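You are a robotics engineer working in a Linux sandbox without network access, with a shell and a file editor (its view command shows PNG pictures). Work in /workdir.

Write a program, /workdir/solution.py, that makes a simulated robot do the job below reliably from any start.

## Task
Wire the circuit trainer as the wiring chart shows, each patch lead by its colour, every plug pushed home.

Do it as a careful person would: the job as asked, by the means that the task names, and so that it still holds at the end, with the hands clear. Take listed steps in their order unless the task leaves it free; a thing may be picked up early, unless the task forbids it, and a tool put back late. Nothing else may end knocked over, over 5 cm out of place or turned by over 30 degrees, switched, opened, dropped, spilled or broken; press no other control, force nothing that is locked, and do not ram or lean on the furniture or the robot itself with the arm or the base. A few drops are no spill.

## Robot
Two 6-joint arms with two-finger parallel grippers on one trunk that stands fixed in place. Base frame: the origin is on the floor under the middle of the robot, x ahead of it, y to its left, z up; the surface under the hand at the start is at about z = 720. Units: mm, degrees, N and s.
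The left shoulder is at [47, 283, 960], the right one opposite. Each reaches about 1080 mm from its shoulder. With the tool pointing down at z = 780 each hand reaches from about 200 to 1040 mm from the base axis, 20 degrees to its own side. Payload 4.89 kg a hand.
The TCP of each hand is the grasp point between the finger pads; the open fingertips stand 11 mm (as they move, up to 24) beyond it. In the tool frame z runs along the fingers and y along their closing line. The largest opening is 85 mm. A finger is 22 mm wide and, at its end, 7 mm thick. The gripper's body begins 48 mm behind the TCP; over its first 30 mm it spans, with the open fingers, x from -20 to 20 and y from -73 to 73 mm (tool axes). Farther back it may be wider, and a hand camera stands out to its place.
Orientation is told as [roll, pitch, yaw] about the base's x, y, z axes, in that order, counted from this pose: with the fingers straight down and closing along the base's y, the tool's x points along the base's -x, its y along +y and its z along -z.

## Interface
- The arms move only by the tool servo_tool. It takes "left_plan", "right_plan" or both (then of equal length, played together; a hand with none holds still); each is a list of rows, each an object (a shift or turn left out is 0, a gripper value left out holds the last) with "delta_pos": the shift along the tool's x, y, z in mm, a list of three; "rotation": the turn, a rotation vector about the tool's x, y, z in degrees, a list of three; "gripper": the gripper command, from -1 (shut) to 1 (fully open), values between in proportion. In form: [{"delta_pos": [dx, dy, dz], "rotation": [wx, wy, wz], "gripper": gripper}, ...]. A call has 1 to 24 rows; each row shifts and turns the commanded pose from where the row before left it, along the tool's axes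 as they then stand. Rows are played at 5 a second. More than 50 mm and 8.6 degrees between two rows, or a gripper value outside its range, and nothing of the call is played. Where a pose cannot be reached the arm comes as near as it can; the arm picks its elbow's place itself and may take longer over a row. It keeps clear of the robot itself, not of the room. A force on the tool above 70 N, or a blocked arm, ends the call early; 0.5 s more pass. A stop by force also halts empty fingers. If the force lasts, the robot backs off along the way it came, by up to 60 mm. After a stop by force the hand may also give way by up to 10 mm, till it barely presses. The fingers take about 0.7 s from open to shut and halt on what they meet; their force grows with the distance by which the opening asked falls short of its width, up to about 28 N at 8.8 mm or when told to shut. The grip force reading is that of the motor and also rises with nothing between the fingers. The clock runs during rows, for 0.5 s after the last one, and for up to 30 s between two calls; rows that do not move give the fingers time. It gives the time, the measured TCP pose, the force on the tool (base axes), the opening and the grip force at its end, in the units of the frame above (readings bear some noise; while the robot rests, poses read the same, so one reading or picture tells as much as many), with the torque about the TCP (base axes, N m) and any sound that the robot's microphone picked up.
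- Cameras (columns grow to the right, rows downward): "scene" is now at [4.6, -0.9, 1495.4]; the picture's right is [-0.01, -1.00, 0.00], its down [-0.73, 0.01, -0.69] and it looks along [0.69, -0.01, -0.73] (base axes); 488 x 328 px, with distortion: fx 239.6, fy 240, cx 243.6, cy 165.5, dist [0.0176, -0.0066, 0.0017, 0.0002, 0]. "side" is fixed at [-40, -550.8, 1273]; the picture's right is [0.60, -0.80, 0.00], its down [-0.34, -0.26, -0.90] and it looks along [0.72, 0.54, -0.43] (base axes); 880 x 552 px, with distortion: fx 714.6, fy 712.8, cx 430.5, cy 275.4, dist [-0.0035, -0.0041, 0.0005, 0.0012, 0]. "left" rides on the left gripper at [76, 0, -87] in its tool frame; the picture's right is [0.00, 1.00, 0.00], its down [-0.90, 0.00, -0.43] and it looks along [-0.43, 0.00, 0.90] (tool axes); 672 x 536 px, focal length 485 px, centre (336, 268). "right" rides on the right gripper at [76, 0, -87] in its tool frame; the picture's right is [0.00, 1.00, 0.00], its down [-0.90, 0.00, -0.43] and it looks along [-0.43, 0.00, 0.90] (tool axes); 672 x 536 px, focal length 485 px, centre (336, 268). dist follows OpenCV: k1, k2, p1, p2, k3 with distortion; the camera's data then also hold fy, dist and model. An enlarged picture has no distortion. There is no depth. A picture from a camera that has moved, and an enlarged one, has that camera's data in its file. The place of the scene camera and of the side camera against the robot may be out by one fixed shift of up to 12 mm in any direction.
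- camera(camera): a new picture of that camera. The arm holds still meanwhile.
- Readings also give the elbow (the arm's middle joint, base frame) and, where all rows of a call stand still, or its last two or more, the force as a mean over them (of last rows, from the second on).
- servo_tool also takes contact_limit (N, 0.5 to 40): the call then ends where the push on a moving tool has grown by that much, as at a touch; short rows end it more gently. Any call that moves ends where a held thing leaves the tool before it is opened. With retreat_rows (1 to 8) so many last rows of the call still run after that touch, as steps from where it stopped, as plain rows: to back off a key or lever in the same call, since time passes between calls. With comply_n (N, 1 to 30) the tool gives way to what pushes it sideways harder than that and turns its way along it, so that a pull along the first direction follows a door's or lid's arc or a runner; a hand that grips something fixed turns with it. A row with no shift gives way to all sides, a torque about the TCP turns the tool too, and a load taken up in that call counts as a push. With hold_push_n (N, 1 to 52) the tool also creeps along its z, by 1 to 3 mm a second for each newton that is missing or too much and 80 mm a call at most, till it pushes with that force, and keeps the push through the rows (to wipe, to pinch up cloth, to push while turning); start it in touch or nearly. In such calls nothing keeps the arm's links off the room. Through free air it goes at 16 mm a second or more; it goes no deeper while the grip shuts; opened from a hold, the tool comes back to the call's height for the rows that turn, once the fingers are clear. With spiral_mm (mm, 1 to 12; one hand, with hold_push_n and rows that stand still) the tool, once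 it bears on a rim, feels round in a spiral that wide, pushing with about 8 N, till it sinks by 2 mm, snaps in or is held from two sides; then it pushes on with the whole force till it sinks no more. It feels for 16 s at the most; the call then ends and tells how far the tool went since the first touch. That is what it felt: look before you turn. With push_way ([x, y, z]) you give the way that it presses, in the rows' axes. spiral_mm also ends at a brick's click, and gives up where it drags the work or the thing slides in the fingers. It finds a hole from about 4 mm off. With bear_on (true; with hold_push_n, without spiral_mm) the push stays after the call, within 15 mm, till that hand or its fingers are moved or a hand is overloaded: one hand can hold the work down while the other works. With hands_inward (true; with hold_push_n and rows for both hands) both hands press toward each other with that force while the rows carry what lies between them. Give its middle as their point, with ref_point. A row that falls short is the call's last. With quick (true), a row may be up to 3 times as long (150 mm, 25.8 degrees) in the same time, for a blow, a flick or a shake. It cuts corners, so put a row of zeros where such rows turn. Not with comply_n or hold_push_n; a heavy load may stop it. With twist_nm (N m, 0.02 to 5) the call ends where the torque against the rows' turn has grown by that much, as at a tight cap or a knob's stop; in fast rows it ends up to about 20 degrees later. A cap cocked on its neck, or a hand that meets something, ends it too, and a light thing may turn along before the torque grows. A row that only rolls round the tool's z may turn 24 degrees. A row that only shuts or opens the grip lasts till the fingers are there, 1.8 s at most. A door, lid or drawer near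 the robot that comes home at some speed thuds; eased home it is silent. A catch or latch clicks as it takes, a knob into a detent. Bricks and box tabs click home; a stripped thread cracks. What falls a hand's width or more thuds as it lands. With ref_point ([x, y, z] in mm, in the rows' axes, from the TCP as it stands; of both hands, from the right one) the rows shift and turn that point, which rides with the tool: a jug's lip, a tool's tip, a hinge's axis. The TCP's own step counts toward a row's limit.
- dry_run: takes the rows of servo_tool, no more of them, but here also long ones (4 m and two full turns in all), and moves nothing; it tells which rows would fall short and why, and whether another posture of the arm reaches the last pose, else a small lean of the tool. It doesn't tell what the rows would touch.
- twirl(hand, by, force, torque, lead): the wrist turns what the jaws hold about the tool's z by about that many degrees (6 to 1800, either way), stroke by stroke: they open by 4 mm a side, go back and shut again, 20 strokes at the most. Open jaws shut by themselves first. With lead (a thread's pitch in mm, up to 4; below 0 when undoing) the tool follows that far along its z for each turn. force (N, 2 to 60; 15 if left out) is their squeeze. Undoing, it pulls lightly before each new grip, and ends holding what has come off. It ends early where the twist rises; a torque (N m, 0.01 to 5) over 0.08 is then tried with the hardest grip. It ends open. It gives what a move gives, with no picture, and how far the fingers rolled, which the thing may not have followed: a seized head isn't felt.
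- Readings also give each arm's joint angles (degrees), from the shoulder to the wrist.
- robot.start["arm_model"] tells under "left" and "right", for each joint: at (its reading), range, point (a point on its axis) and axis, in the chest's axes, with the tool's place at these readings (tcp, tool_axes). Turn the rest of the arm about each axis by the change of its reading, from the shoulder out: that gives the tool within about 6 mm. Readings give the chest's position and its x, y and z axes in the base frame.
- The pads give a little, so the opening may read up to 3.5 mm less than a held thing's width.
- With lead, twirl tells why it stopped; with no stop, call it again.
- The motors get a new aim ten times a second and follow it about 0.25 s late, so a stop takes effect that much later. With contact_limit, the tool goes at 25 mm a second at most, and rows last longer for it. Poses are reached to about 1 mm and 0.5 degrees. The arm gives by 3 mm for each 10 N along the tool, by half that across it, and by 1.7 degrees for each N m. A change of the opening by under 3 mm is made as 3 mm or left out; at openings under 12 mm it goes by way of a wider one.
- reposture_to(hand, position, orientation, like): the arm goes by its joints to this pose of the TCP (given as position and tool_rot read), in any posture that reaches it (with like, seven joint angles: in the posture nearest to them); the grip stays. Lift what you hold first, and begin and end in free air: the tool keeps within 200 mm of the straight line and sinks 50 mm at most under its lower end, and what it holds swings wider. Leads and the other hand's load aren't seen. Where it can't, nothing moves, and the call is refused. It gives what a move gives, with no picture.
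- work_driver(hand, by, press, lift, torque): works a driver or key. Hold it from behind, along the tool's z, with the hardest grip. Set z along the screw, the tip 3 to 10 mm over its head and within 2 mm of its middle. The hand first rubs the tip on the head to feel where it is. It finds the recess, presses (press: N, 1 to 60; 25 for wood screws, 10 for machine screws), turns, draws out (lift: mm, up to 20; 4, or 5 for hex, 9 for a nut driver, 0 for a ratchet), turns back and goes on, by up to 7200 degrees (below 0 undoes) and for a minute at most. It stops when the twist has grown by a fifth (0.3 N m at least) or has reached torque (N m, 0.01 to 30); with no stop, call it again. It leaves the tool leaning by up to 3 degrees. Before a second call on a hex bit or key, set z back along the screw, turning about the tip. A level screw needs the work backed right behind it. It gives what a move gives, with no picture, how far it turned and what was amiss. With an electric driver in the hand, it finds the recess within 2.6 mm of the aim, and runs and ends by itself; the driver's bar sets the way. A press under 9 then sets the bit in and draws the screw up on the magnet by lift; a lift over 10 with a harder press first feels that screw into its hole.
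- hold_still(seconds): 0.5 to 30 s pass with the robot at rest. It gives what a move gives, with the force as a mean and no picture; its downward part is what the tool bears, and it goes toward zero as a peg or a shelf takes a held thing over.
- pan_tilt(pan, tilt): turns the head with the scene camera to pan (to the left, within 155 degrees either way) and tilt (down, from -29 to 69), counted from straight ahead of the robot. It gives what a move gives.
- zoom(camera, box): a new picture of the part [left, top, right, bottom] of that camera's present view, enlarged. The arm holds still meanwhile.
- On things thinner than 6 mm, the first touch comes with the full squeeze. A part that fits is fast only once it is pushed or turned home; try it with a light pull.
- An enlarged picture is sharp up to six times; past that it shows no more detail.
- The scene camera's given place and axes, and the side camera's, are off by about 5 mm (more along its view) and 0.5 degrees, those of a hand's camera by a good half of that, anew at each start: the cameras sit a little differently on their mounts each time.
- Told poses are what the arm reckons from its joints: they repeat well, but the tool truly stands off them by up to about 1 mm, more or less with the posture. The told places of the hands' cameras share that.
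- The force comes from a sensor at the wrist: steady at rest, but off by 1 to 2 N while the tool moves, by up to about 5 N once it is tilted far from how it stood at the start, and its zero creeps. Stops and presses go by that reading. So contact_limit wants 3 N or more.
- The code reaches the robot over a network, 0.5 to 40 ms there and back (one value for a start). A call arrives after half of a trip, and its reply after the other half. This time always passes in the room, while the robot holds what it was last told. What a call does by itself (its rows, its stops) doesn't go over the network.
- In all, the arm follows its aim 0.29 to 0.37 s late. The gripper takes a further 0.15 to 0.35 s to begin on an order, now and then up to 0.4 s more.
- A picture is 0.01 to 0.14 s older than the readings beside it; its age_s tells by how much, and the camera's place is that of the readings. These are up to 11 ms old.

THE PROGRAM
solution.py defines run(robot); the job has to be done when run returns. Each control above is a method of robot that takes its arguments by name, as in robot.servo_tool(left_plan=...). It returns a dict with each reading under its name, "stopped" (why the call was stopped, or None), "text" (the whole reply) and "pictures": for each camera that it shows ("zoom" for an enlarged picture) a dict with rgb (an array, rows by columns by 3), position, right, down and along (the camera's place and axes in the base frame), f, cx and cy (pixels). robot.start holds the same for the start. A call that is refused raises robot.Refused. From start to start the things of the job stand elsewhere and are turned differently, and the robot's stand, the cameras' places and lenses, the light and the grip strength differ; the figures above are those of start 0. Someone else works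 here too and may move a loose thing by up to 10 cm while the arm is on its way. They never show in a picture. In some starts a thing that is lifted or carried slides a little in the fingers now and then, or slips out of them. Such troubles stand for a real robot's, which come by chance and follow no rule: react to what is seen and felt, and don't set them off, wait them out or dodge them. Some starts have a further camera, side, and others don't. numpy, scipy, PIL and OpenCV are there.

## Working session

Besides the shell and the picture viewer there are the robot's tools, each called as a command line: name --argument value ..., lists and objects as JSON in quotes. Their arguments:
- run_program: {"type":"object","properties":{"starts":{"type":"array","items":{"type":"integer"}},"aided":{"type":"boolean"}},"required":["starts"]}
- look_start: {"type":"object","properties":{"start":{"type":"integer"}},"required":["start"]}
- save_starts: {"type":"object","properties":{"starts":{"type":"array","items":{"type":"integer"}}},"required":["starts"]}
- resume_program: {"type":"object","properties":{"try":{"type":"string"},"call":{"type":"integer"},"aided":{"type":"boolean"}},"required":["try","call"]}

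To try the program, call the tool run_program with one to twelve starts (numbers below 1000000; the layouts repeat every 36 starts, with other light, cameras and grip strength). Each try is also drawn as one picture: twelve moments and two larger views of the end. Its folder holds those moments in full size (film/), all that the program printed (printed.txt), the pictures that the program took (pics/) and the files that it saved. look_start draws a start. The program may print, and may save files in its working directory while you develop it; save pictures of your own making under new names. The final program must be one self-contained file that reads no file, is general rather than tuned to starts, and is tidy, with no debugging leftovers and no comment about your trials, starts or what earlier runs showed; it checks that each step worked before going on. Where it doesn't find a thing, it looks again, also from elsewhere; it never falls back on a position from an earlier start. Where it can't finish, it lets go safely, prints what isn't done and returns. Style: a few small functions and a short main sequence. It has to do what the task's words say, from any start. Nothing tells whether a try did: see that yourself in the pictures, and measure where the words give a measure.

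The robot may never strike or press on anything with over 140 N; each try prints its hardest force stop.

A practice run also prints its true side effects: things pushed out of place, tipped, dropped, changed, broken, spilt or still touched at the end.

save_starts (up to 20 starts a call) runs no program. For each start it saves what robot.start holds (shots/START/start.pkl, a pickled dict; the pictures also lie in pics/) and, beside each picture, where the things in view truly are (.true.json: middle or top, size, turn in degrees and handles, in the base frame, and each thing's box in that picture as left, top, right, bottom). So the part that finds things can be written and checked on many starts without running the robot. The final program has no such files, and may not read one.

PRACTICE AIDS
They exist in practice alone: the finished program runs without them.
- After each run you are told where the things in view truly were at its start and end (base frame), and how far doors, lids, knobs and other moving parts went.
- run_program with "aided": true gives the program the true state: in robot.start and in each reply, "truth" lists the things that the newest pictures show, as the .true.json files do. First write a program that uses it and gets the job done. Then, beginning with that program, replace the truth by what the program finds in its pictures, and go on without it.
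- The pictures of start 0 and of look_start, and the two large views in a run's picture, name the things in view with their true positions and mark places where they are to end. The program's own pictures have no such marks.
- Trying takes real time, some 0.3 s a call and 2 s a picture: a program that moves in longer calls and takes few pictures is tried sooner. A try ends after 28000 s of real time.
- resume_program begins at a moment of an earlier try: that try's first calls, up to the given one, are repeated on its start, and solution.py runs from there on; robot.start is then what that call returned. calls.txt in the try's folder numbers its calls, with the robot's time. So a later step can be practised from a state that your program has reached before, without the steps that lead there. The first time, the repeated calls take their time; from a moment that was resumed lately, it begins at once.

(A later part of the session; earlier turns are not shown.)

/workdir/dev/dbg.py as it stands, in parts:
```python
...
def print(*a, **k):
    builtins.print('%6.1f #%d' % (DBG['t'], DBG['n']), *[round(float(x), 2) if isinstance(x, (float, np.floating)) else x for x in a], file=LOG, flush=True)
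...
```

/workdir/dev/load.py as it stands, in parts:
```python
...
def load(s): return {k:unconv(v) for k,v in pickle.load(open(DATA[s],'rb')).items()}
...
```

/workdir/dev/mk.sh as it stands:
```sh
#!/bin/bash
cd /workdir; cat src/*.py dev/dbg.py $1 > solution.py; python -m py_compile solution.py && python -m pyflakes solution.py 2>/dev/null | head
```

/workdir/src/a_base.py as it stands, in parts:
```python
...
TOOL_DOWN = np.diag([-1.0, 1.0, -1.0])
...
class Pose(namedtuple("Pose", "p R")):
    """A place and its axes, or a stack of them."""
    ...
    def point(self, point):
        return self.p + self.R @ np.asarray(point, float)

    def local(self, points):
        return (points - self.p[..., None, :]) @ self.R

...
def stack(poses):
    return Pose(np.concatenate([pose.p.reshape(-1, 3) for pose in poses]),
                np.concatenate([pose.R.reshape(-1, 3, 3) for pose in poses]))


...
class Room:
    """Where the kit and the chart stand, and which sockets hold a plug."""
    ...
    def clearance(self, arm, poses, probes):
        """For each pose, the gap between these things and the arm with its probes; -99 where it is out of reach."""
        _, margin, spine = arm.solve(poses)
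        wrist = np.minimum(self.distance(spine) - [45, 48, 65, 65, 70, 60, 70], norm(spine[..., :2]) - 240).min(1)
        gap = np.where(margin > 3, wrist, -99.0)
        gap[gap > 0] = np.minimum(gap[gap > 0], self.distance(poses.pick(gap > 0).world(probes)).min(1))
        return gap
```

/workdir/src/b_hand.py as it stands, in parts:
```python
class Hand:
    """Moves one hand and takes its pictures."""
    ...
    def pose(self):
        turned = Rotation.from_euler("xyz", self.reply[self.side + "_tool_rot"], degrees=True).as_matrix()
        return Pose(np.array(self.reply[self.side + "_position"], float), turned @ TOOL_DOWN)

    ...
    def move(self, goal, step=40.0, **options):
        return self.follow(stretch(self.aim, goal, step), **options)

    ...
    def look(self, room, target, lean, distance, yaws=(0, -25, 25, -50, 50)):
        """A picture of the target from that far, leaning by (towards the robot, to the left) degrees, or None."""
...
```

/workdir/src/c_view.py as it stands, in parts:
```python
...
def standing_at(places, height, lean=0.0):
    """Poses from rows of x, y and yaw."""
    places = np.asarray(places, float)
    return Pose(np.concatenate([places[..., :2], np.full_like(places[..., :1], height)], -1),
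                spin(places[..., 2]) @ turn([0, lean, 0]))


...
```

```bash
cd /workdir && cut -c1-230 runs/010_start1/dbg.txt | head -150
```

```text
  71.6 #49 e1 blue v18+4 [ 61. 291.] 
  71.6 #49 e2 black v18+4 [ 61. 291.] [127. 171. -46.] pin [-0.6  0.7  0.2] s 0.57 err [-0.7 -0.4 -1.4] tilt 100/96 | [119. 230. -42.] pin [-0.8 -0.5  0.4] s 0.57 err [-1.2 -0.5 -0.7] tilt 115/111
  71.6 #49 e3 red v18+4 [ 61. 291.] [ 13. 390. -45.] pin [ 1.   0.3 -0. ] s 0.93 err [-1.3 -0.3  1.2] tilt 89/90 | [ 82. 293. -37.] pin [0.4 0.9 0. ] s 0.69 err [-1.1 -0.4  0.7] tilt 93/90
  71.6 #49 e4 yellow v18+4 [ 61. 291.] 
  84.1 #58 e5 blue v22+4 [  60. -290.] [  68. -381.  -43.] pin [-0.9 -0.4 -0.2] s 0.87 err [-0.3  1.  -1.3] tilt 76/76 | [ 110. -273.  -38.] pin [-0.4 -0.9  0.1] s 0.87 err [-0.6  1.3  0.3] tilt 94/90
  84.1 #58 e6 yellow v22+4 [  60. -290.] [  56. -195.  -10.] pin [ 0.  0. -1.] s 0.84 err [ 0.4  1.1 -1.2] tilt 2/0 | [  56. -240.  -11.] pin [ 0.  0. -1.] s 0.79 err [-0.1  1.  -2. ] tilt 1/0
  84.1 #58 e8 PLAN right blue [  68. -381.  -43.] -> A2 body cost 5.0/3.8 lean 29 open 17 boot [-1.   0.3]
  91.9 #61   look [ 0.1  -0.    0.13] 1.62 0.95
  91.9 #61     e9 v26 err [-0.5  1.1 -1.5] tilt 75/76
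  96.5 #63   width 12.8 [-0.8  0.   0.5]
  98.5 #65   look [0.21 1.33 0.48] 2.88 0.91
  98.5 #65     e10 v27 err [-0.5  1.5 -1. ] tilt 73/75
 115.2 #67   look [-0.23 -0.19  0.16] 1.3 0.92
 115.2 #67     e11 v28 err [-1.5  1.9 -0.7] tilt 2/3
 121.4 #69     STOP stopped in row 16 (right hand): the force on the tool changed by as much as was asked; the commanded
 121.4 #69   depth 8.97 [ 0.5 -0.4 -0.4] stopped in row 16 (right hand): the force on the tool changed by as much as was asked; the commanded pose now lies on the row's line, as far along as the tool got
 123.0 #70     STOP stopped in row 5 (right hand): the force on the tool changed by as much as was asked; the commanded 
 123.0 #70   depth 9.06 [0.  0.2 0.2] stopped in row 5 (right hand): the force on the tool changed by as much as was asked; the commanded pose now lies on the row's line, as far along as the tool got
 132.0 #75     STOP stopped in row 9 (right hand): the force on the tool changed by as much as was asked; the commanded 
 132.0 #75   on top [-0.73  0.19  5.03] [-0.1  0.2  0.7]
 133.6 #76     heard : snap
 133.6 #76   pressed [-0.33  0.19  0.13] [-4.8 -3.5 20.2] 1 None
 135.3 #77   pressed [-0.33  0.09 -0.07] [-9.4 -6.4 50.2] 0 None
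 141.4 #80 blue lead: the right hand did not arrive (out of reach)
 149.2 #88 e13 blue v29+4 [ 110. -273.] [ 115. -264.  -40.] pin [-0.6 -0.6  0.5] s 0.82 err [-0.3  1.4 -0.7] tilt 122/120
 149.2 #88 e15 PLAN right blue [ 115. -264.  -40.] -> None body cost 9.8/2.8 lean -135 open 22 
 157.5 #91   look [-0.5  -0.48 -0.13] 1.16 0.95
 157.5 #91     e16 v33 err [-0.9  1.4 -0.5] tilt 122/120
 162.3 #93   width 12.8 [-0.2 -0.4 -0.2]
 164.3 #94   lay at [ -30.62 -304.69   -8.87]
 196.9 #107 e17 blue v34+4 [ -40. -300.] [ -32. -306.  -38.] pin [-0.9 -0.4  0. ] s 0.86 err [-0.2  0.8 -1.2] tilt 90/90
 196.9 #107 e19 PLAN right blue [ -32. -306.  -38.] -> N body cost 5.1/4.7 lean 45 open 22 boot [-1. -0.]
 203.1 #110   look [-0.16  0.38  0.24] 0.71 0.96
 203.1 #110     e20 v38 err [-0.4  1.1 -1.6] tilt 89/90
 207.7 #112   width 12.8 [-0.5  0.   0. ]
 209.6 #113     STOP stopped in row 5 (right hand): the held thing left the tool; the commanded pose is now the measured 
 210.8 #114 blue lead: the plug is held down
 226.6 #125 e21 blue v39+4 [ -32. -306.] [ -34. -313.  -38.] pin [-1.  -0.3 -0. ] s 0.90 err [-0.5  1.2 -1.4] tilt 90/90
 226.6 #125 e23 PLAN right blue [ -34. -313.  -38.] -> N body cost 7.2/6.3 lean -59 open 22 boot [-0.3  1. ]
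 234.8 #128   look [-0.72 -0.06 -0.22] 1.48 0.96
 234.8 #128     e24 v43 err [-1.   1.1 -1. ] tilt 88/90
 239.4 #130   width 12.8 [-0.7 -0.3  0.7]
 241.4 #132   look [-0.14 -0.04 -0.06] 0.57 0.58
 241.4 #132     e25 v44 err [-0.7  0.  -0.1] tilt 88/90
 265.9 #135   look [ 0.24 -0.37  0.24] 2.16 0.54
 265.9 #135     e26 v45 err [-1.5 -0.  -0.5] tilt 3/2
 272.2 #137     STOP stopped in row 17 (right hand): the force on the tool changed by as much as was asked; the commanded
 272.2 #137   depth 10.48 [ 1.5 -0.9  0.1] stopped in row 17 (right hand): the force on the tool changed by as much as was asked; the commanded pose now lies on the row's line, as far along as the tool got
 283.3 #142     STOP stopped in row 11 (right hand): the force on the tool changed by as much as was asked; the commanded
 283.3 #142   on top [0.02 0.21 3.93] [ 0.1 -0.3  0.1]
 284.9 #143     heard : snap
 284.9 #143   pressed [ 0.12  0.71 -0.17] [-2.1 -3.6 24.6] 1 None
 286.6 #144   pressed [ 0.62  1.01 -0.27] [-6.4 -6.1 48.9] 0 None
 293.3 #147 blue lead: the right hand did not arrive (out of reach)
 306.0 #156 e28 black v46+4 [123. 200.] [119. 229. -42.] pin [-0.8 -0.5  0.4] s 0.65 err [-1.5 -0.8 -0.8] tilt 115/111 | [126. 172. -45.] pin [-0.7  0.7  0.2] s 0.62 err [-1.4  0.1 -0.4] tilt 99/96
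 306.0 #156 e30 PLAN left black [119. 229. -42.] -> 96 body cost 13.6/12.0 lean 59 open 17 boot [-0.5  0.9]
 312.4 #159   look [-0.31 -0.61  0.1 ] 0.72 0.9
 312.4 #159     e31 v50 err [-1.1 -1.2 -1. ] tilt 115/111
 317.0 #161   width 13.2 [2.3 0.1 6.3]
 319.0 #163   look [-0.39  0.94 -0.48] 3.52 0.9
 319.0 #163     e32 v51 err [-0.5 -0.7 -1.6] tilt 116/114
 336.7 #165   look [ 0.3  -0.92  0.84] 4.01 1.0
 336.7 #165     e33 v52 err [-0.1 -0.6  0.2] tilt 4/4
 342.1 #167     STOP stopped in row 13 (left hand): the force on the tool changed by as much as was asked; the commanded 
 342.1 #167   depth 7.04 [ 0.9  1.9 -1.7] stopped in row 13 (left hand): the force on the tool changed by as much as was asked; the commanded pose now lies on the row's line, as far along as the tool got
 343.6 #168     STOP stopped in row 5 (left hand): the force on the tool changed by as much as was asked; the commanded p
 343.6 #168   depth 7.11 [ 0.1  2.  -1.8] stopped in row 5 (left hand): the force on the tool changed by as much as was asked; the commanded pose now lies on the row's line, as far along as the tool got
 354.2 #173     STOP stopped in row 10 (left hand): the force on the tool changed by as much as was asked; the commanded 
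 354.2 #173   on top [-0.63  0.34  5.67] [ 0.1 -1.   0. ]
 355.9 #174     heard : snap
 355.9 #174   pressed [ 0.77 -0.26 -0.83] [-0.5  1.4 21.2] 1 None
 357.5 #175   pressed [ 0.97 -0.16 -1.03] [-5.3  3.5 50.2] 0 None
 361.8 #178 black lead: the left hand did not arrive (out of reach)
 370.7 #186 e35 black v53+4 [126. 172.] [128. 186. -45.] pin [-1.   0.2  0.1] s 0.70 err [-1.9 -0.2 -0.3] tilt 98/97
 370.7 #186 e37 PLAN left black [128. 186. -45.] -> None cord cost 11.2/4.2 lean 97 open 15 
 380.9 #190   width 2.3 [1.2 1.7 0.7]
 383.0 #191   lay at [-58.31 219.9    3.82]
 410.0 #204 e38 black v57+4 [-40. 240.] [-56. 216. -32.] pin [-0.9  0.   0.4] s 0.64 err [-2.2  0.2 -1.4] tilt 115/117
 410.0 #204 e40 PLAN left black [-56. 216. -32.] -> None cord cost 14.7/3.7 lean 18 open 15 
 422.5 #208   width 0.0 [ 1.3 -0.6  2.9]
 423.7 #209 black lead: the fingers did not close on the plug
 442.7 #221 e41 black v61+4 [-56. 216.] [-54. 217. -38.] pin [-1.   0.  -0.1] s 0.67 err [-0.8  0.2 -1.1] tilt 86/90
 442.7 #221 e43 PLAN left black [-54. 217. -38.] -> 13 body cost 4.7/3.7 lean 45 open 22 boot [-0.6  0.8]
 448.1 #224   look [-0.38 -0.4   0.04] 0.3 0.95
 448.1 #224     e44 v65 err [-0.6 -0.2 -1.5] tilt 86/90
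 452.9 #226   width 12.8 [ 0.9 -0.4  3. ]
 454.9 #228   look [-0.57 -1.4   0.29] 1.77 0.88
 454.9 #228     e45 v66 err [-0.8 -0.7 -1.8] tilt 88/90
 471.0 #230   look [-0.34 -0.07 -0.21] 0.59 0.92
 471.0 #230     e46 v67 err [-0.1 -1.3 -0.5] tilt nan/3
 475.9 #232     STOP stopped in row 10 (left hand): the force on the tool changed by as much as was asked; the commanded 
 475.9 #232   depth 2.01 [ 0.6  2.9 -1.7] stopped in row 10 (left hand): the force on the tool changed by as much as was asked; the commanded pose now lies on the row's line, as far along as the tool got
 475.9 #233   look [-0.07  0.19  0.38] 1.34 0.92
 475.9 #233     e47 v68 err [-0.5 -0.2 -0.4] tilt 0/2
 475.9 #233   missed by [ 2.41 -0.18 -1.55] -4.0 True
 479.8 #236     STOP stopped in row 8 (left hand): the force on the tool changed by as much as was asked; the commanded p
 479.8 #236   depth -1.34 [0.2 0.6 0.2] stopped in row 8 (left hand): the force on the tool changed by as much as was asked; the commanded pose now lies on the row's line, as far along as the tool got
 479.8 #237   look [-0.48  0.01  1.66] 2.03 0.92
 479.8 #237     e48 v69 err [-1.9  0.6  0.4] tilt 1/0
 479.8 #237   missed by [-2.21 -0.96  2.48] 1.71 True
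 485.4 #240     STOP stopped in row 16 (left hand): the force on the tool changed by as much as was asked; the commanded 
 485.4 #240   depth 9.12 [ 0.1  0.2 -1.5] stopped in row 16 (left hand): the force on the tool changed by as much as was asked; the commanded pose now lies on the row's line, as far along as the tool got
 495.6 #245     STOP stopped in row 10 (left hand): the force on the tool changed by as much as was asked; the commanded 
 495.6 #245   on top [ 0.29 -0.47  4.27] [-0.1 -0.1  0.6]
 497.2 #246     heard : snap
 497.2 #246   pressed [ 0.29 -0.47 -0.73] [-4.5  2.8 24. ] 1 None
 498.9 #247   pressed [ 0.59 -0.47 -0.83] [-8.3  5.5 49.9] 0 None
 503.8 #250 black lead: the left hand did not arrive (out of reach)
 515.0 #259 e50 yellow v70+4 [  56. -217.] [  56. -195.   -9.] pin [-0.  0. -1.] s 0.80 err [-0.8  0.8 -0.2] tilt 1/0 | [  56. -240.  -10.] pin [-0. -0. -1.] s 0.77 err [-0.   1.2 -1.8] tilt 1/0
 515.0 #259 e52 PLAN right yellow [  56. -240.  -10.] -> 14 body cost 0.7/0.7 lean 0 open 22 boot [-1.   0.1]
 527.4 #263   look [-0.49 -0.12 -0.15] 2.01 0.98
 527.4 #263     e53 v74 err [-0.5  1.8 -1.7] tilt 2/0
 532.4 #265   width 12.8 [-0.3 -2.7  0.1]
 534.4 #267   look [-0.28 -0.71 -0.25] 0.34 0.48
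 534.4 #267     e54 v75 err [-0.7  1.  -1.4] tilt 2/0
 547.6 #269   look [-0.17 -0.04 -0.11] 0.34 0.54
 547.6 #269     e55 v76 err [-1.9  1.3 -1.1] tilt 1/1
 552.6 #271     STOP stopped in row 10 (right hand): the force on the tool changed by as much as was asked; the commanded
 552.6 #271   depth 1.39 [0.3 0.  0.9] stopped in row 10 (right hand): the force on the tool changed by as much as was asked; the commanded pose now lies on the row's line, as far along as the tool got
 552.6 #272   look [0.1  0.48 0.02] 0.8 0.54
 552.6 #272     e56 v77 err [-1.7  1.1 -1.9] tilt 1/2
 552.6 #272   missed by [-1.4  -1.69 -0.  ] -1.63 True
 558.1 #275     STOP stopped in row 16 (right hand): the force on the tool changed by as much as was asked; the commanded
 558.1 #275   depth 9.15 [ 0.4 -0.1 -0.9] stopped in row 16 (right hand): the force on the tool changed by as much as was asked; the commanded pose now lies on the row's line, as far along as the tool got
 566.5 #280     STOP stopped in row 10 (right hand): the force on the tool changed by as much as was asked; the commanded
 566.5 #280   on top [-0.06  0.1   4.53] [-0.2 -0.4  0.5]
 568.1 #281     heard : snap
 568.1 #281   pressed [ 0.74  0.3  -0.17] [-3.7 -4.2 25. ] 1 None
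 569.8 #282   pressed [ 1.24  0.3  -0.27] [-9.3 -8.1 51.7] 0 None
 577.3 #285 yellow lead: the right hand did not arrive (out of reach)
 584.8 #293 e58 yellow v78+4 [  56. -195.] [  55. -192.   -9.] pin [ 0.  -0.1 -1. ] s 0.83 err [-0.5  1.7 -1.7] tilt 5/5
 584.8 #293 e60 PLAN right yellow [  55. -192.   -9.] -> A1 body cost 1.0/0.7 lean 0 open 22 boot [-0.9 -0.4]
 593.9 #296   look [-0.    0.55  0.03] 0.89 0.91
 593.9 #296     e61 v82 err [-1.1  1.5 -1.7] tilt 4/5
 598.7 #298   width 12.8 [0.6 0.2 0.3]
 600.7 #300   look [0.2  0.57 0.23] 1.59 0.58
 600.7 #300     e62 v83 err [-1.1  1.3 -1.7] tilt 3/5
 609.1 #302   look [-0.13  0.05 -0.06] 0.44 0.58
 609.1 #302     e63 v84 err [-1.5  0.9 -1.5] tilt 1/2
 615.0 #304     STOP stopped in row 15 (right hand): the force on the tool changed by as much as was asked; the commanded
 615.0 #304   depth 9.31 [-0.3 -0.2  0.1] stopped in row 15 (right hand): the force on the tool changed by as much as was asked; the commanded pose now lies on the row's line, as far along as the tool got
 623.4 #309     STOP stopped in row 10 (right hand): the force on the tool changed by as much as was asked; the commanded
 623.4 #309   on top [1.18 0.63 5.83] [ 0.3 -0.3  0.2]
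 625.0 #310     heard : snap
 625.0 #310   pressed [ 2.08  0.73 -0.07] [-0.7 -1.8 17.5] 1 None
 626.6 #311   pressed [ 2.38  0.63 -0.27] [-5.9 -5.5 49.1] 0 None
 634.4 #314 yellow lead: the right hand did not arrive (out of reach)
 645.3 #323 e65 red v85+4 [ 48. 341.] [ 13. 390. -46.] pin [ 1.   0.3 -0. ] s 0.93 err [-1.3 -1.  -0.5] tilt 89/90 | [ 86. 292. -38.] pin [0.2 1.  0. ] s 0.79 err [-0.8 -0.4 -0.9] tilt 91/90
 645.3 #323 e67 PLAN left red [ 86. 292. -38.] -> None cord cost 12.4/5.5 lean 164 open 15 
 648.6 #324 red lead: no clear way for the left hand
```

```bash
cd /workdir && cat > dev/lg.sh <<'EOF'
#!/bin/bash
# condensed log
grep -v "STOP stopped in row [0-9]* ([a-z]* hand): the force on the tool changed\|^ *[0-9.]* #[0-9]*   look\|^ *[0-9.]* #[0-9]*     e[0-9]* v\|heard : snap\|  pressed\|on top\|  width 12" $1/dbg.txt | sed 's/stopped in row.*changed.*//' | cut -c1-${2:-170}
EOF
chmod +x dev/lg.sh; dev/lg.sh runs/010_start1 | awk '$1>648' ; echo; dev/lg.sh runs/010_start30 | grep -v "depth [6-9]\|depth 1[0-9]" | cut -c1-140
```

```text
 648.6 #324 red lead: no clear way for the left hand
 659.3 #333 e68 red v89+4 [ 49. 341.] [ 13. 390. -46.] pin [1.  0.3 0. ] s 0.92 err [-1.5 -1.   0.1] tilt 90/90 | [ 86. 292. -38.] pin [0.2 1.  0. ] s 0.79 err [-0.9 -0.3
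 659.3 #333 e70 PLAN left red [ 86. 292. -38.] -> None cord cost 12.8/5.8 lean -173 open 15 
 670.8 #337   width 2.1 [ 1.2 -0.2  2.2]
 672.8 #338   lay at [-17.23 379.76  -4.39]
 700.1 #351 e71 red v93+4 [-38. 331.] [  6. 400. -46.] pin [ 0.7 -0.7 -0. ] s 0.86 err [-0.6  0.  -0.6] tilt 90/90 | [-50. 352. -37.] pin [ 0.5  0.8 -0.1] s 0.72 err [-0.
 700.1 #351 e73 PLAN left red [  6. 400. -46.] -> L body cost 3.2/1.8 lean 29 open 22 boot [-0.9 -0.5]
 741.1 #363   depth 8.23 [ 0.1 -0.1  0.3] 
 742.7 #364   depth 8.76 [ 0.   0.2 -0.9] 
 761.5 #374 red lead: the left hand did not arrive (out of reach)
 769.6 #382 e78 red v100+4 [-50. 352.] [-96. 178. -37.] pin [0.8 0.7 0.1] s 0.87 err [-1.  -0.4 -0.3] tilt 93/90
 777.5 #390 e79 red v104+4 [-96. 178.] [-96. 178. -37.] pin [ 0.8  0.6 -0. ] s 0.78 err [-1.2 -0.1 -0.5] tilt 89/90
 777.5 #390 e81 PLAN left red [-96. 178. -37.] -> None body cost 12.9/5.9 lean -150 open 22 
 790.5 #396   lay at [-75.82 258.98 -20.26]
 816.4 #409 e83 red v109+4 [-99. 240.] [-101.  233.  -32.] pin [0.8 0.4 0.5] s 0.88 err [-0.8  0.2 -0.6] tilt 117/117
 816.4 #409 e85 PLAN left red [-101.  233.  -32.] -> 95 body cost 10.0/6.4 lean 59 open 17 boot [ 0.6 -0.8]
 826.8 #412 red lead: the left hand did not arrive (out of reach)
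 845.7 #424 e86 red v113+4 [-101.  233.] [-100.  233.  -32.] pin [0.8 0.4 0.5] s 0.88 err [-0.7  0.3 -0.4] tilt 118/117
 845.7 #424 e88 PLAN left red [-100.  233.  -32.] -> None body cost 12.1/1.1 lean 120 open 22 
 862.5 #431   lay at [-132.53  285.71   -8.51]
 890.2 #445 e90 red v118+4 [-140.  269.] [-136.  251.  -29.] pin [0.7 0.3 0.7] s 0.82 err [-0.8 -0.4  0.7] tilt 131/128
 890.2 #445 e92 PLAN left red [-136.  251.  -29.] -> None body cost 15.7/0.7 lean -150 open 22 
 903.2 #451   lay at [-97.22 305.51  -9.68]
 926.5 #464 e94 red v123+4 [-100.  298.] [-97. 277. -29.] pin [0.8 0.1 0.6] s 0.87 err [-1.4  0.1  0.4] tilt 129/129
 926.5 #464 e96 PLAN left red [-97. 277. -29.] -> None body cost 19.7/0.7 lean -120 open 22 
 940.3 #470   lay at [-162.31  245.51  -10.78]
 964.3 #483 e98 red v128+4 [-160.  238.] [-162.  217.  -28.] pin [0.6 0.4 0.7] s 0.88 err [-0.9  0.2 -0.1] tilt 137/134
 964.3 #483 e100 PLAN left red [-162.  217.  -28.] -> None body cost 23.7/0.7 lean -150 open 22 
 977.1 #489   lay at [-139.55  267.95  -10.11]
1000.6 #502 e102 red v133+4 [-140.  268.] [-137.  260.  -28.] pin [0.7 0.1 0.7] s 0.80 err [-1.1 -0.   0.1] tilt 138/135
1000.6 #502 e104 PLAN left red [-137.  260.  -28.] -> None body cost 27.7/0.7 lean 120 open 22 
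1017.2 #509   lay at [-184.09  206.67   -7.59]
1044.1 #522 e106 red v138+4 [-182.  208.] [-177.  196.  -28.] pin [0.5 0.4 0.7] s 0.83 err [-1.5  0.2  0.4] tilt 139/135
1044.1 #522 e108 PLAN left red [-177.  196.  -28.] -> None body cost 31.7/0.7 lean -150 open 22 
1056.6 #528   lay at [-140.56  267.16  -10.35]
1081.0 #541 e110 red v143+4 [-141.  268.] [-138.  260.  -28.] pin [0.6 0.1 0.8] s 0.83 err [-2.  -0.6  0.4] tilt 141/135
1081.0 #541 e112 PLAN left red [-138.  260.  -28.] -> None body cost 35.7/0.7 lean -120 open 22 
1094.2 #547   lay at [-189.35  205.67  -12.37]
1118.2 #560 e114 red v148+4 [-181.  208.] [-177.  195.  -28.] pin [0.5 0.4 0.7] s 0.86 err [-1.5  0.4 -0.1] tilt 138/135
1118.2 #560 e116 PLAN left red [-177.  195.  -28.] -> None body cost 39.7/0.7 lean -150 open 22 
1131.1 #566   lay at [-143.49  269.55  -11.35]
1155.2 #579 e118 red v153+4 [-142.  267.] [-138.  261.  -28.] pin [0.6 0.1 0.8] s 0.87 err [-1.7 -0.3  0.3] tilt 144/135
1155.2 #579 e120 PLAN left red [-138.  261.  -28.] -> None body cost 43.7/0.7 lean -150 open 22 
1168.6 #585   lay at [-183.28  212.82  -12.46]
1186.3 #590 not wired: ['95']
1186.3 #590 real 2251 cpu 70

   4.5 #3     STOP stopped in row 2 (right hand): the arm was blocked; the commanded pose is now the measured one
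  71.3 #49 e1 blue v18+4 [ 61. 290.] 
  71.3 #49 e2 black v18+4 [ 61. 290.] [ 92. 230. -38.] pin [ 0.4 -0.9 -0.1] s 0.69 err [-0.3  0.6 -0. ] tilt 85/90 | [129. 136. -44.] pin [-
  71.3 #49 e3 yellow v18+4 [ 61. 290.] 
  71.3 #49 e4 red v18+4 [ 61. 290.] [ 85. 379. -41.] pin [ 0.4  0.8 -0.4] s 0.87 err [-0.1  0.3 -0.5] tilt 66/68 | [ 55. 290. -11.] pin [-0.
  84.0 #58 e5 blue v22+4 [  60. -290.] [ 100. -298.  -37.] pin [ 0.1 -1.  -0. ] s 0.83 err [ 0.2 -0.3  1.2] tilt 90/90 | [  56. -335.   -9.]
  84.0 #58 e6 yellow v22+4 [  60. -290.] [  56. -195.   -9.] pin [ 0.  0. -1.] s 0.79 err [ 0.5 -0.1  0.4] tilt 2/0 | [  87. -243.  -37.] pi
  84.0 #58 e8 PLAN right blue [  56. -335.   -9.] -> A2 body cost 2.0/0.8 lean 14 open 22 boot [-1. -0.]
 119.4 #69   depth 0.76 [-0.8  0.8 -0.1] 
 119.4 #70   missed by [ 0.9  -2.1  -0.22] -1.05 True
 144.0 #84 blue lead: the right hand did not arrive (out of reach)
 151.8 #92 e14 blue v30+4 [ 100. -298.] [  92. -266.  -37.] pin [0.8 0.6 0. ] s 0.77 err [ 0.  -0.1  0.6] tilt 91/92
 151.8 #92 e16 PLAN right blue [  92. -266.  -37.] -> None cord cost 16.3/9.3 lean -49 open 15 
 162.4 #96   width 2.8 [-0.8  1.4  1.3]
 164.4 #97   lay at [-154.65 -179.28    7.71]
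 190.9 #110 e17 blue v34+4 [ -81. -240.] [ -56. -197.  -37.] pin [ 0.2 -1.  -0. ] s 0.83 err [ 0.3 -0.2 -0. ] tilt 90/90
 190.9 #110 e19 PLAN right blue [ -56. -197.  -37.] -> None body cost 12.1/1.1 lean -105 open 22 
 203.9 #116   lay at [ -80.34 -261.78  -14.26]
 229.3 #129 e21 blue v39+4 [ -80. -270.] [ -76. -274.  -37.] pin [-0.3 -1.  -0. ] s 0.86 err [ 0.2 -0.1 -0.3] tilt 89/90
 229.3 #129 e23 PLAN right blue [ -76. -274.  -37.] -> N body cost 3.7/3.3 lean 44 open 22 boot [-0.9  0.4]
 288.1 #150 blue lead: the right hand did not arrive (out of reach)
 299.2 #159 e28 black v46+4 [111. 183.] [129. 136. -45.] pin [ 0.5  0.9 -0.2] s 0.69 err [ 0.6  0.2 -0.8] tilt 81/82 | [ 92. 230. -38.] pin 
 299.2 #159 e30 PLAN left black [129. 136. -45.] -> None body cost 10.1/3.1 lean -105 open 17 
 311.9 #165   lay at [-35.28 231.68 -10.39]
 342.1 #178 e32 black v51+4 [-40. 238.] [-25. 244. -38.] pin [ 0.8  0.5 -0.1] s 0.74 err [ 0.4  0.4 -0.7] tilt 86/90 | [ 89. 231. -38.] pin 
 342.1 #178 e34 PLAN left black [-25. 244. -38.] -> 96 body cost 4.1/2.5 lean 45 open 22 boot [-1.   0.1]
 376.5 #190   depth 0.32 [1.  0.3 1.5] 
 376.5 #191   missed by [ 1.78 -0.52 -1.95] -1.31 True
 401.9 #205 black lead: the left hand did not arrive (out of reach)
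 409.6 #213 e40 black v59+4 [ 89. 231.] [-58.  64.  30.] pin [-0.2 -0.6 -0.8] s 0.50 err [ 2.4  5.2 14.5] tilt 39/0
 418.1 #221 e41 black v63+4 [-58.  64.] [ 76. 180. -38.] pin [-0.  1. -0.] s 0.36 err [-0.5  0.6 -0.1] tilt 89/90
 427.1 #229 e43 black v67+4 [ 60. 290.] [ 76. 179. -35.] pin [0.  1.  0.3] s 0.36 err [-0.7 -0.4  5.1] tilt 106/90
 435.1 #237 e44 black v71+4 [ 76. 179.] [ 76. 179. -38.] pin [-0.   1.   0.1] s 0.60 err [-1.  -0.5  1.7] tilt 98/90
 444.9 #245 e46 black v75+4 [200. 340.] [ 77. 184. -28.] pin [-0.   1.   0.2] s 0.51 err [ 0.2  4.5 11.9] tilt 100/90
 453.0 #253 e47 black v79+4 [ 77. 184.] [ 76. 179. -37.] pin [0.  1.  0.2] s 0.49 err [-1.1 -0.4  2.5] tilt 101/90
 462.3 #261 e49 black v83+4 [150.  70.] [ 76. 178. -36.] pin [-0.  1.  0.] s 0.44 err [-0.9 -0.6  2.2] tilt 92/90
 470.9 #269 e50 black v87+4 [ 76. 178.] [ 76. 178. -35.] pin [0.  0.9 0.4] s 0.54 err [-1.1 -1.3  5.6] tilt 112/90
 479.8 #277 e52 black v91+4 [-120.  260.] [ 61. 169. -28.] pin [-0.6  0.4  0.7] s 0.38 err [-20.6 -14.4  15. ] tilt 134/90
 487.8 #285 e53 black v95+4 [ 61. 169.] [ 76. 178. -37.] pin [-0.   1.   0.3] s 0.49 err [-1.4 -0.9  3.6] tilt 107/90
 497.4 #293 e55 black v99+4 [ 20. 480.] 
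 506.6 #301 e56 black v103+4 [-80.   0.] 
 521.0 #310 e57 black v107+4 [150. -69.] [202.  84. -16.] pin [-0.3 -0.4  0.9] s 0.37 err [ 123.7 -105.6   28.2] tilt 151/90
 529.8 #318 e58 black v111+4 [202.  84.] [ 76. 179. -37.] pin [-0.  1. -0.] s 0.48 err [-0.2  0.   0.9] tilt 87/90
 539.4 #326 e60 black v115+4 [-280.   -1.] 
 548.3 #334 e61 black v119+4 [  61. -290.] 
 556.6 #342 e62 black v123+4 [-119. -260.] 
 566.1 #350 e63 black v127+4 [ 201. -339.] 
 574.8 #358 e64 black v131+4 [  21. -480.] 
 574.8 #358 black lead: no loose plug could be found and reached
 585.3 #367 e65 black v135+4 [ 77. 179.] [ 76. 179. -38.] pin [-0.   1.   0.2] s 0.56 err [-1.1 -0.4  1.7] tilt 99/90
 593.8 #375 e67 black v139+4 [ 61. 290.] [ 76. 179. -38.] pin [-0.  1.  0.] s 0.48 err [-0.8  0.1  0.6] tilt 92/90
 601.9 #383 e68 black v143+4 [ 76. 179.] [ 75. 178. -36.] pin [ 0.   1.  -0.1] s 0.54 err [-1.1 -0.6  1.4] tilt 84/90
 611.4 #391 e70 black v147+4 [151.  69.] [ 76. 178. -37.] pin [-0.  1.  0.] s 0.50 err [-0.9 -0.5  1.4] tilt 90/90
 619.8 #399 e71 black v151+4 [ 76. 178.] [ 76. 179. -37.] pin [-0.   1.   0.2] s 0.50 err [-1.1 -0.6  2.6] tilt 102/90
 629.7 #407 e73 black v155+4 [201. 339.] [ 74. 173. -25.] pin [-0.   0.6  0.8] s 0.45 err [-3.6 -8.6 18.7] tilt 140/90
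 637.9 #415 e74 black v159+4 [ 74. 173.] [ 76. 179. -38.] pin [-0.   1.   0.2] s 0.61 err [-1.1 -0.5  2.2] tilt 102/90
 641.8 #416 black lead: the left hand did not arrive (out of reach)
 648.9 #424 e76 black v163+4 [ 76. 179.] [ 76. 178. -37.] pin [ 0.1  1.  -0.1] s 0.49 err [-0.8 -0.9  0.4] tilt 84/90
 657.4 #432 e78 black v167+4 [ 60. 290.] [ 76. 179. -37.] pin [-0.   1.   0.1] s 0.46 err [-1.2 -0.1  2.4] tilt 98/90
 665.4 #440 e79 black v171+4 [ 76. 179.] [ 76. 179. -38.] pin [-0.   1.   0.2] s 0.57 err [-1.1 -0.4  1.8] tilt 99/90
 674.8 #448 e81 black v175+4 [150.  70.] [ 76. 178. -37.] pin [-0.  1.  0.] s 0.44 err [-0.9 -0.5  1.6] tilt 92/90
 683.2 #456 e82 black v179+4 [ 76. 178.] [ 76. 178. -37.] pin [-0.   1.   0.2] s 0.51 err [-1.1 -0.8  2.7] tilt 104/90
 693.0 #464 e84 black v183+4 [200. 340.] [ 74. 173. -24.] pin [-0.1  0.7  0.8] s 0.42 err [-3.4 -8.5 19.1] tilt 139/90
 701.3 #472 e85 black v187+4 [ 74. 173.] [ 76. 178. -37.] pin [-0.   1.   0.2] s 0.54 err [-1.1 -0.7  2.7] tilt 102/90
 710.3 #480 e87 black v191+4 [-120.  260.] [ 48. 174. -16.] pin [-0.8  0.2  0.6] s 0.53 err [-34.2 -10.1  26.3] tilt 127/90
 718.3 #488 e88 black v195+4 [ 48. 174.] [ 76. 178. -38.] pin [-0.1  1.   0.2] s 0.53 err [-1.3 -0.7  2.4] tilt 104/90
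 726.8 #496 e90 black v199+4 [-80.   0.] 
 741.4 #505 e91 black v203+4 [150. -69.] [202.  84. -16.] pin [-0.3 -0.4  0.9] s 0.39 err [ 123.3 -105.1   28.6] tilt 152/90
 750.2 #513 e92 black v207+4 [202.  84.] [ 77. 181. -29.] pin [-0.1 -0.7  0.7] s 0.37 err [  0.2 -10.3  13.7] tilt 132/90
 750.2 #513 e94 PLAN right black [ 77. 181. -29.] -> None body cost 10.6/3.6 lean -135 open 22 
 760.5 #518   width 0.0 [ 2.1 -1.3  2.7]
 762.7 #519 black lead: the fingers did not close on the plug
 781.5 #530 e96 black v212+4 [ 78. 181.] [ 76. 179. -37.] pin [-0.   1.   0.2] s 0.50 err [-1.1 -0.4  2. ] tilt 99/90
 781.5 #530 e98 PLAN left black [ 76. 179. -37.] -> None cord cost 16.3/9.3 lean 157 open 15 
 792.3 #534   width 2.5 [0.2 2.4 1.6]
 794.3 #535   lay at [-48.67 253.09   1.47]
 821.0 #548 e99 black v216+4 [-60. 235.] [-44. 235. -38.] pin [-1.   0.2  0.1] s 0.68 err [ 0.3  0.3 -0.1] tilt 94/90
 821.0 #548 e101 PLAN left black [-44. 235. -38.] -> 13 body cost 6.5/5.4 lean 59 open 22 boot [-0.7  0.7]
 877.1 #570 black lead: the left hand did not arrive (out of reach)
 889.5 #580 e106 yellow v223+4 [  71. -219.] [  55. -195.   -8.] pin [-0.  0. -1.] s 0.78 err [0.  0.  1.1] tilt 1/0 | [  80. -232.  -37.] p
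 889.5 #580 e108 PLAN right yellow [  55. -195.   -8.] -> A1 body cost 0.9/0.7 lean 0 open 22 boot [-0.9 -0.4]
 920.0 #591   depth -0.24 [0.1 0.  0. ] 
 920.0 #592   missed by [-1.41 -2.31 -0.03] 0.48 True
 923.8 #595   depth 1.47 [-1.1 -0.1  0. ] 
 923.8 #596   missed by [ 0.75 -0.28  0.  ] -1.85 True
 949.8 #610 yellow lead: the right hand did not arrive (out of reach)
 957.5 #618 e115 yellow v232+4 [  80. -232.] [  78. -232.  -37.] pin [-0.1  1.   0. ] s 0.59 err [ 0.4 -0.   1.6] tilt 92/90
 965.6 #626 e117 yellow v236+4 [  60. -290.] [  78. -232.  -37.] pin [-0.1  1.  -0.1] s 0.61 err [ 0.4 -0.1  0.3] tilt 87/90
 965.6 #626 e119 PLAN right yellow [  78. -232.  -37.] -> None cord cost 11.8/4.8 lean 57 open 15 
 975.9 #630   width 2.0 [-1.9  0.8 -1.5]
 977.9 #631   lay at [ -75.76 -212.62  -10.97]
1006.9 #644 e120 yellow v240+4 [-101. -239.] [-105. -239.  -37.] pin [ 0.7  0.7 -0.1] s 0.81 err [0.1 0.2 0.7] tilt 85/90
1006.9 #644 e122 PLAN right yellow [-105. -239.  -37.] -> 14 body cost 7.3/5.5 lean -59 open 22 boot [1.  0.3]
1014.3 #646 yellow lead: the right hand did not arrive (out of reach)
1028.0 #657 e123 yellow v244+4 [-105. -239.] [-105. -239.  -37.] pin [ 0.7  0.7 -0.1] s 0.80 err [0.3 0.1 0.2] tilt 85/90
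1028.0 #657 e125 PLAN right yellow [-105. -239.  -37.] -> 14 body cost 6.0/3.7 lean 59 open 22 boot [1.  0.3]
1035.7 #659 yellow lead: the right hand did not arrive (out of reach)
1052.0 #670 e126 yellow v248+4 [-105. -239.] [-105. -239.  -37.] pin [ 0.7  0.7 -0.1] s 0.82 err [0.2 0.1 0.3] tilt 85/90
1052.0 #670 e128 PLAN right yellow [-105. -239.  -37.] -> 14 body cost 5.5/3.7 lean 59 open 22 boot [1.  0.3]
1059.8 #672 yellow lead: the right hand did not arrive (out of reach)
1076.2 #683 e129 yellow v252+4 [-105. -239.] [-105. -239.  -37.] pin [ 0.7  0.7 -0.1] s 0.83 err [0.2 0.2 0.1] tilt 86/90
1076.2 #683 e131 PLAN right yellow [-105. -239.  -37.] -> None body cost 11.8/0.8 lean -90 open 22 
1089.1 #689   lay at [-179.67 -246.8   -13.6 ]
1114.5 #702 e133 yellow v257+4 [-179. -240.] [-170. -233.  -37.] pin [ 0.9  0.4 -0. ] s 0.88 err [0.9 0.2 0.4] tilt 88/90
1114.5 #702 e135 PLAN right yellow [-170. -233.  -37.] -> None body cost 15.8/0.8 lean 90 open 22 
1129.4 #708   lay at [ -81.59 -247.35  -15.19]
1156.4 #721 e137 red v262+4 [ 70. 334.] [ 85. 378. -41.] pin [ 0.4  0.8 -0.4] s 0.89 err [-0.   0.2 -0.2] tilt 66/68 | [ 55. 290. -11.] pin 
1156.4 #721 e139 PLAN left red [ 85. 378. -41.] -> L body cost 2.7/2.0 lean 29 open 22 boot [-0.9  0.5]
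1194.6 #733   depth 0.76 [0.9 0.2 0.9] 
1194.6 #734   missed by [-0.28  1.77  0.18] -1.54 True
1220.7 #748 red lead: the left hand did not arrive (out of reach)
1228.5 #756 e145 red v270+4 [ 55. 290.] [ 53. 287.  -9.] pin [ 0.1  0.1 -1. ] s 0.83 err [-0.2  0.1 -0.7] tilt 7/8
1228.5 #756 e147 PLAN left red [ 53. 287.  -9.] -> 95 body cost 3.7/0.8 lean 15 open 22 boot [-0.1 -1. ]
1264.2 #768   depth 2.09 [ 0.1 -0.8  0.5] 
1264.2 #769   missed by [ 1.52 -0.34 -0.33] -2.69 True
1290.5 #783 red lead: the left hand did not arrive (out of reach)
1302.6 #793 e153 yellow v278+4 [ -80. -239.] [ -80. -237.  -37.] pin [0.2 1.  0. ] s 0.83 err [ 0.3 -0.4 -0.2] tilt 90/90
1302.6 #793 e155 PLAN right yellow [ -80. -237.  -37.] -> 14 body cost 2.4/1.7 lean 29 open 22 boot [-1. -0.]
1357.8 #816 yellow lead: the right hand did not arrive (out of reach)
1360.8 #817 not wired: []
1360.8 #817 real 2376 cpu 105
```

View /workdir/runs/010_start1/film.png

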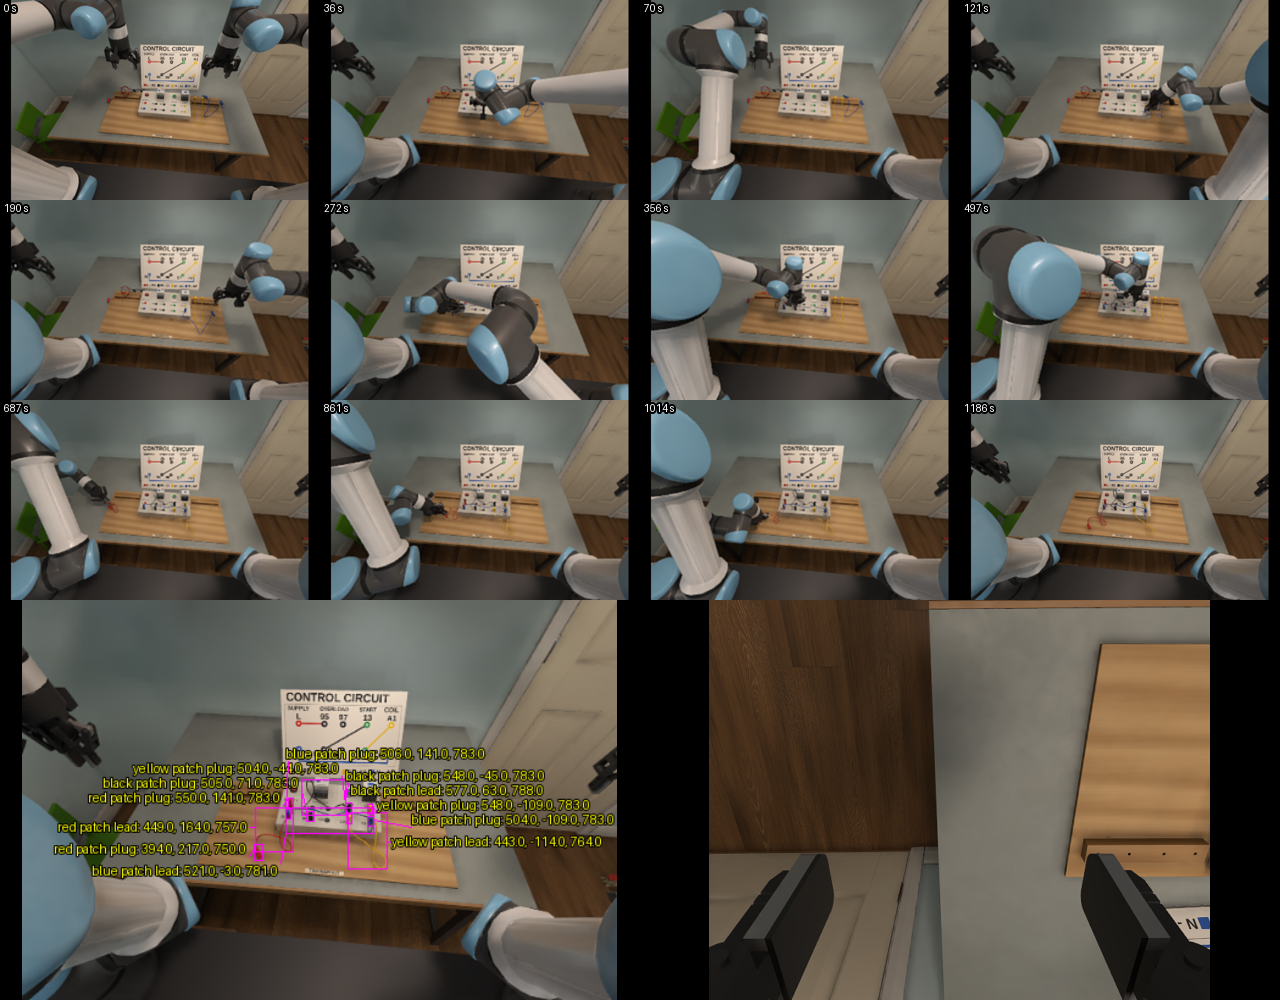

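```bash
cd /workdir && ls runs/010_start30; sed -n '1,4p' runs/010_start30/calls.txt | cut -c1-400; sed -n '84p;646p' runs/010_start30/calls.txt | cut -c1-500; python - <<'EOF'
import pickle,numpy as np
for s in range(36):
    st=pickle.load(open(f'/workdir/shots/{s}/start.pkl','rb'))
    print(s,np.round(st['left_position']).astype(int),np.round(st['right_position']).astype(int),np.round(st['chest position']).astype(int), end=' || ' if s%2==0 else '\n')
EOF
```

```text
calls.txt
dbg.pkl
dbg.txt
film
film.png
pics
printed.txt
solution.py
1 1.1 s servo_tool
2 3.3 s servo_tool
3 4.5 s servo_tool
4 7.1 s servo_tool
84 144.0 s servo_tool
646 1014.3 s servo_tool
0 [ 648  231 1078] [ 682 -395 1058] [  0   0 960] || 1 [ 521  206 1068] [ 520 -209 1055] [  0   0 960]
2 [ 685  205 1028] [ 575 -303  991] [  0   0 960] || 3 [ 645  458 1080] [ 600 -147 1070] [  0   0 960]
4 [ 651  210 1006] [ 662 -349 1008] [  0   0 960] || 5 [ 579  184 1020] [ 552 -266 1093] [  0   0 960]
6 [ 474  299 1093] [ 560 -197 1001] [  0   0 960] || 7 [585 256 989] [ 653 -176 1038] [  0   0 960]
8 [ 574  274 1080] [ 601 -313  988] [  0   0 960] || 9 [ 613  352 1014] [ 582 -228 1075] [  0   0 960]
10 [ 553  340 1065] [ 535 -167 1009] [  0   0 960] || 11 [ 590  233 1018] [ 548 -333 1075] [  0   0 960]
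12 [ 650  335 1068] [ 543 -138  997] [  0   0 960] || 13 [ 673  200 1021] [ 543 -278  988] [  0   0 960]
14 [ 702  343 1023] [ 624 -309 1063] [  0   0 960] || 15 [ 616  272 1093] [ 678 -329 1023] [  0   0 960]
16 [ 495  262 1091] [ 544 -136 1059] [  0   0 960] || 17 [ 642  338 1068] [ 598 -247 1085] [  0   0 960]
18 [ 673  383 1084] [ 565 -189 1031] [  0   0 960] || 19 [ 628  290 1071] [ 538 -155 1012] [  0   0 960]
20 [ 641  391 1017] [ 521 -207 1060] [  0   0 960] || 21 [ 540  151 1044] [ 502 -249 1059] [  0   0 960]
22 [ 678  254 1028] [ 526 -349 1006] [  0   0 960] || 23 [ 576  184 1077] [ 604 -209 1067] [  0   0 960]
24 [665 307 999] [ 578 -163 1079] [  0   0 960] || 25 [ 592  191 1068] [ 603 -273 1054] [  0   0 960]
26 [ 557  222 1002] [ 532 -268 1078] [  0   0 960] || 27 [526 194 992] [ 558 -234 1079] [  0   0 960]
28 [ 614  254 1094] [ 628 -321 1024] [  0   0 960] || 29 [ 651  211 1013] [ 506 -242 1072] [  0   0 960]
30 [ 598  291 1029] [ 674 -262 1020] [  0   0 960] || 31 [ 663  286 1077] [ 547 -119 1072] [  0   0 960]
32 [ 648  380 1058] [ 545 -128 1060] [  0   0 960] || 33 [ 620  192 1038] [ 672 -401 1026] [  0   0 960]
34 [ 536  162 1087] [ 591 -294 1010] [  0   0 960] || 35 [639 362 989] [ 587 -267 1029] [  0   0 960]
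```

```bash
cd /workdir && cat > dev/x1.py <<'EOF'
def run(robot):
    import pickle
    builtins.print([k for k in robot.start if 'left' not in k and 'right' not in k])
    robot.start['arm_model']=pickle.load(open('/workdir/shots/30/start.pkl','rb'))['arm_model']
    h=Hand(robot,'right'); h.opening=85.
    r=robot.servo_tool(right_plan=[{'delta_pos':[0,0,-40]}]*2); builtins.print(r['text'][:400]); h.reply=r; h.aim=h.pose
    h.move(h.rest)
    L=Hand(robot,'left')
    room=Room(standing_at([518,0,0],773),standing_at([717,2,1.5],720,30))
    mid=room.kit.point([-60,0,0])
    for lean in ((27,0),(6,-25),(-13,0),(6,25)):
        try: h.look(room,mid,lean,370)
        except Trouble as t: builtins.print(lean,t,h.reply['text'][:700])
    for x in (420,380,340,300,260,220):
      for y in (-300,-150,0,150):
        goal=Pose(np.array([x,y,950.]),TOOL_DOWN)
        d=h.pose.local(goal.p[None])[0]; rv=Rotation.from_matrix(h.pose.R.T@goal.R).as_rotvec(degrees=True)
        t=robot.dry_run(right_plan=[{'delta_pos':d.tolist(),'rotation':rv.tolist()}])
        print(x,y,room.clearance(h.arm,stack([goal]),h.probes),{k:v for k,v in t.items() if k!='pictures'})
EOF
dev/mk.sh dev/x1.py
```

```text
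(no output)
```

resume_program --try "010_start30" --call 2

```text
start 30: the program ran to its end; ended at 17 s after 34 calls; force stops 0; side effects: none; picture: runs/011_start30/film.png
truly, at the start (base frame, mm): red patch lead middle [557.0, 383.0, 731.0]; red patch plug middle [606.0, 384.0, 730.0], turned 61.0 degrees; red patch plug middle [573.0, 290.0, 757.0], turned -90.0 degrees; black patch lead middle [649.0, 213.0, 734.0]; black patch plug middle [613.0, 223.0, 735.0], turned 21.0 degrees; black patch plug middle [650.0, 142.0, 728.0], turned 0.0 degrees; yellow patch lead middle [544.0, -240.0, 742.0]; yellow patch plug middle [573.0, -195.0, 757.0], turned -90.0 degrees; yellow patch plug middle [603.0, -236.0, 735.0], turned 15.0 degrees; blue patch lead middle [509.0, -293.0, 756.0]; blue patch plug middle [618.0, -305.0, 735.0], turned 4.0 degrees; blue patch plug middle [573.0, -335.0, 757.0], turned -90.0 degrees; wiring chart middle [809.0, 5.0, 853.0], turned -89.0 degrees; circuit trainer middle [518.0, 0.0, 778.0], turned -90.0 degrees; trainer kit board middle [463.0, 0.0, 733.0], turned -90.0 degrees
truly, at the end (base frame, mm): red patch lead middle [557.0, 383.0, 731.0]; red patch plug middle [606.0, 384.0, 730.0], turned 61.0 degrees; red patch plug middle [573.0, 290.0, 757.0], turned -90.0 degrees; black patch lead middle [649.0, 213.0, 734.0]; black patch plug middle [613.0, 223.0, 735.0], turned 21.0 degrees; black patch plug middle [650.0, 142.0, 728.0], turned 0.0 degrees; yellow patch lead middle [544.0, -240.0, 742.0]; yellow patch plug middle [573.0, -195.0, 757.0], turned -90.0 degrees; yellow patch plug middle [603.0, -236.0, 735.0], turned 15.0 degrees; blue patch lead middle [509.0, -293.0, 756.0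]; blue patch plug middle [618.0, -305.0, 735.0], turned 4.0 degrees; blue patch plug middle [573.0, -335.0, 757.0], turned -90.0 degrees; circuit trainer middle [518.0, 0.0, 778.0], turned -90.0 degrees; trainer kit board middle [463.0, 0.0, 733.0], turned -90.0 degrees; wiring chart middle [809.0, 5.0, 853.0], turned -89.0 degrees
['stopped', 'text', 't', 'chest position', 'chest axes', 'head pan, tilt', 'pictures', 'arm_model']
t: 5.5
left_position: [399.9, 519.4, 1090.3]
left_tool_rot: [0.0, 0.0, 0.0]
left_force: [0.2, -0.2, 0.2]
left_torque: [0.03, 0.02, -0.01]
left_width: 85.1
left_gripper_force: 0.0
left_joint angles: [-38.6, -22.6, 0.0, 115.6, 92.9, 90.0, -38.6]
left_elbow: [-63.8, 313.1, 1352.1]
right_position: [660.5, -259.5, 1087.5]
right_tool_rot: [0.0, 0.7, 0.1]
right_force: [-0.1, -0.2, 0.0]
right_torque: [0.0
```

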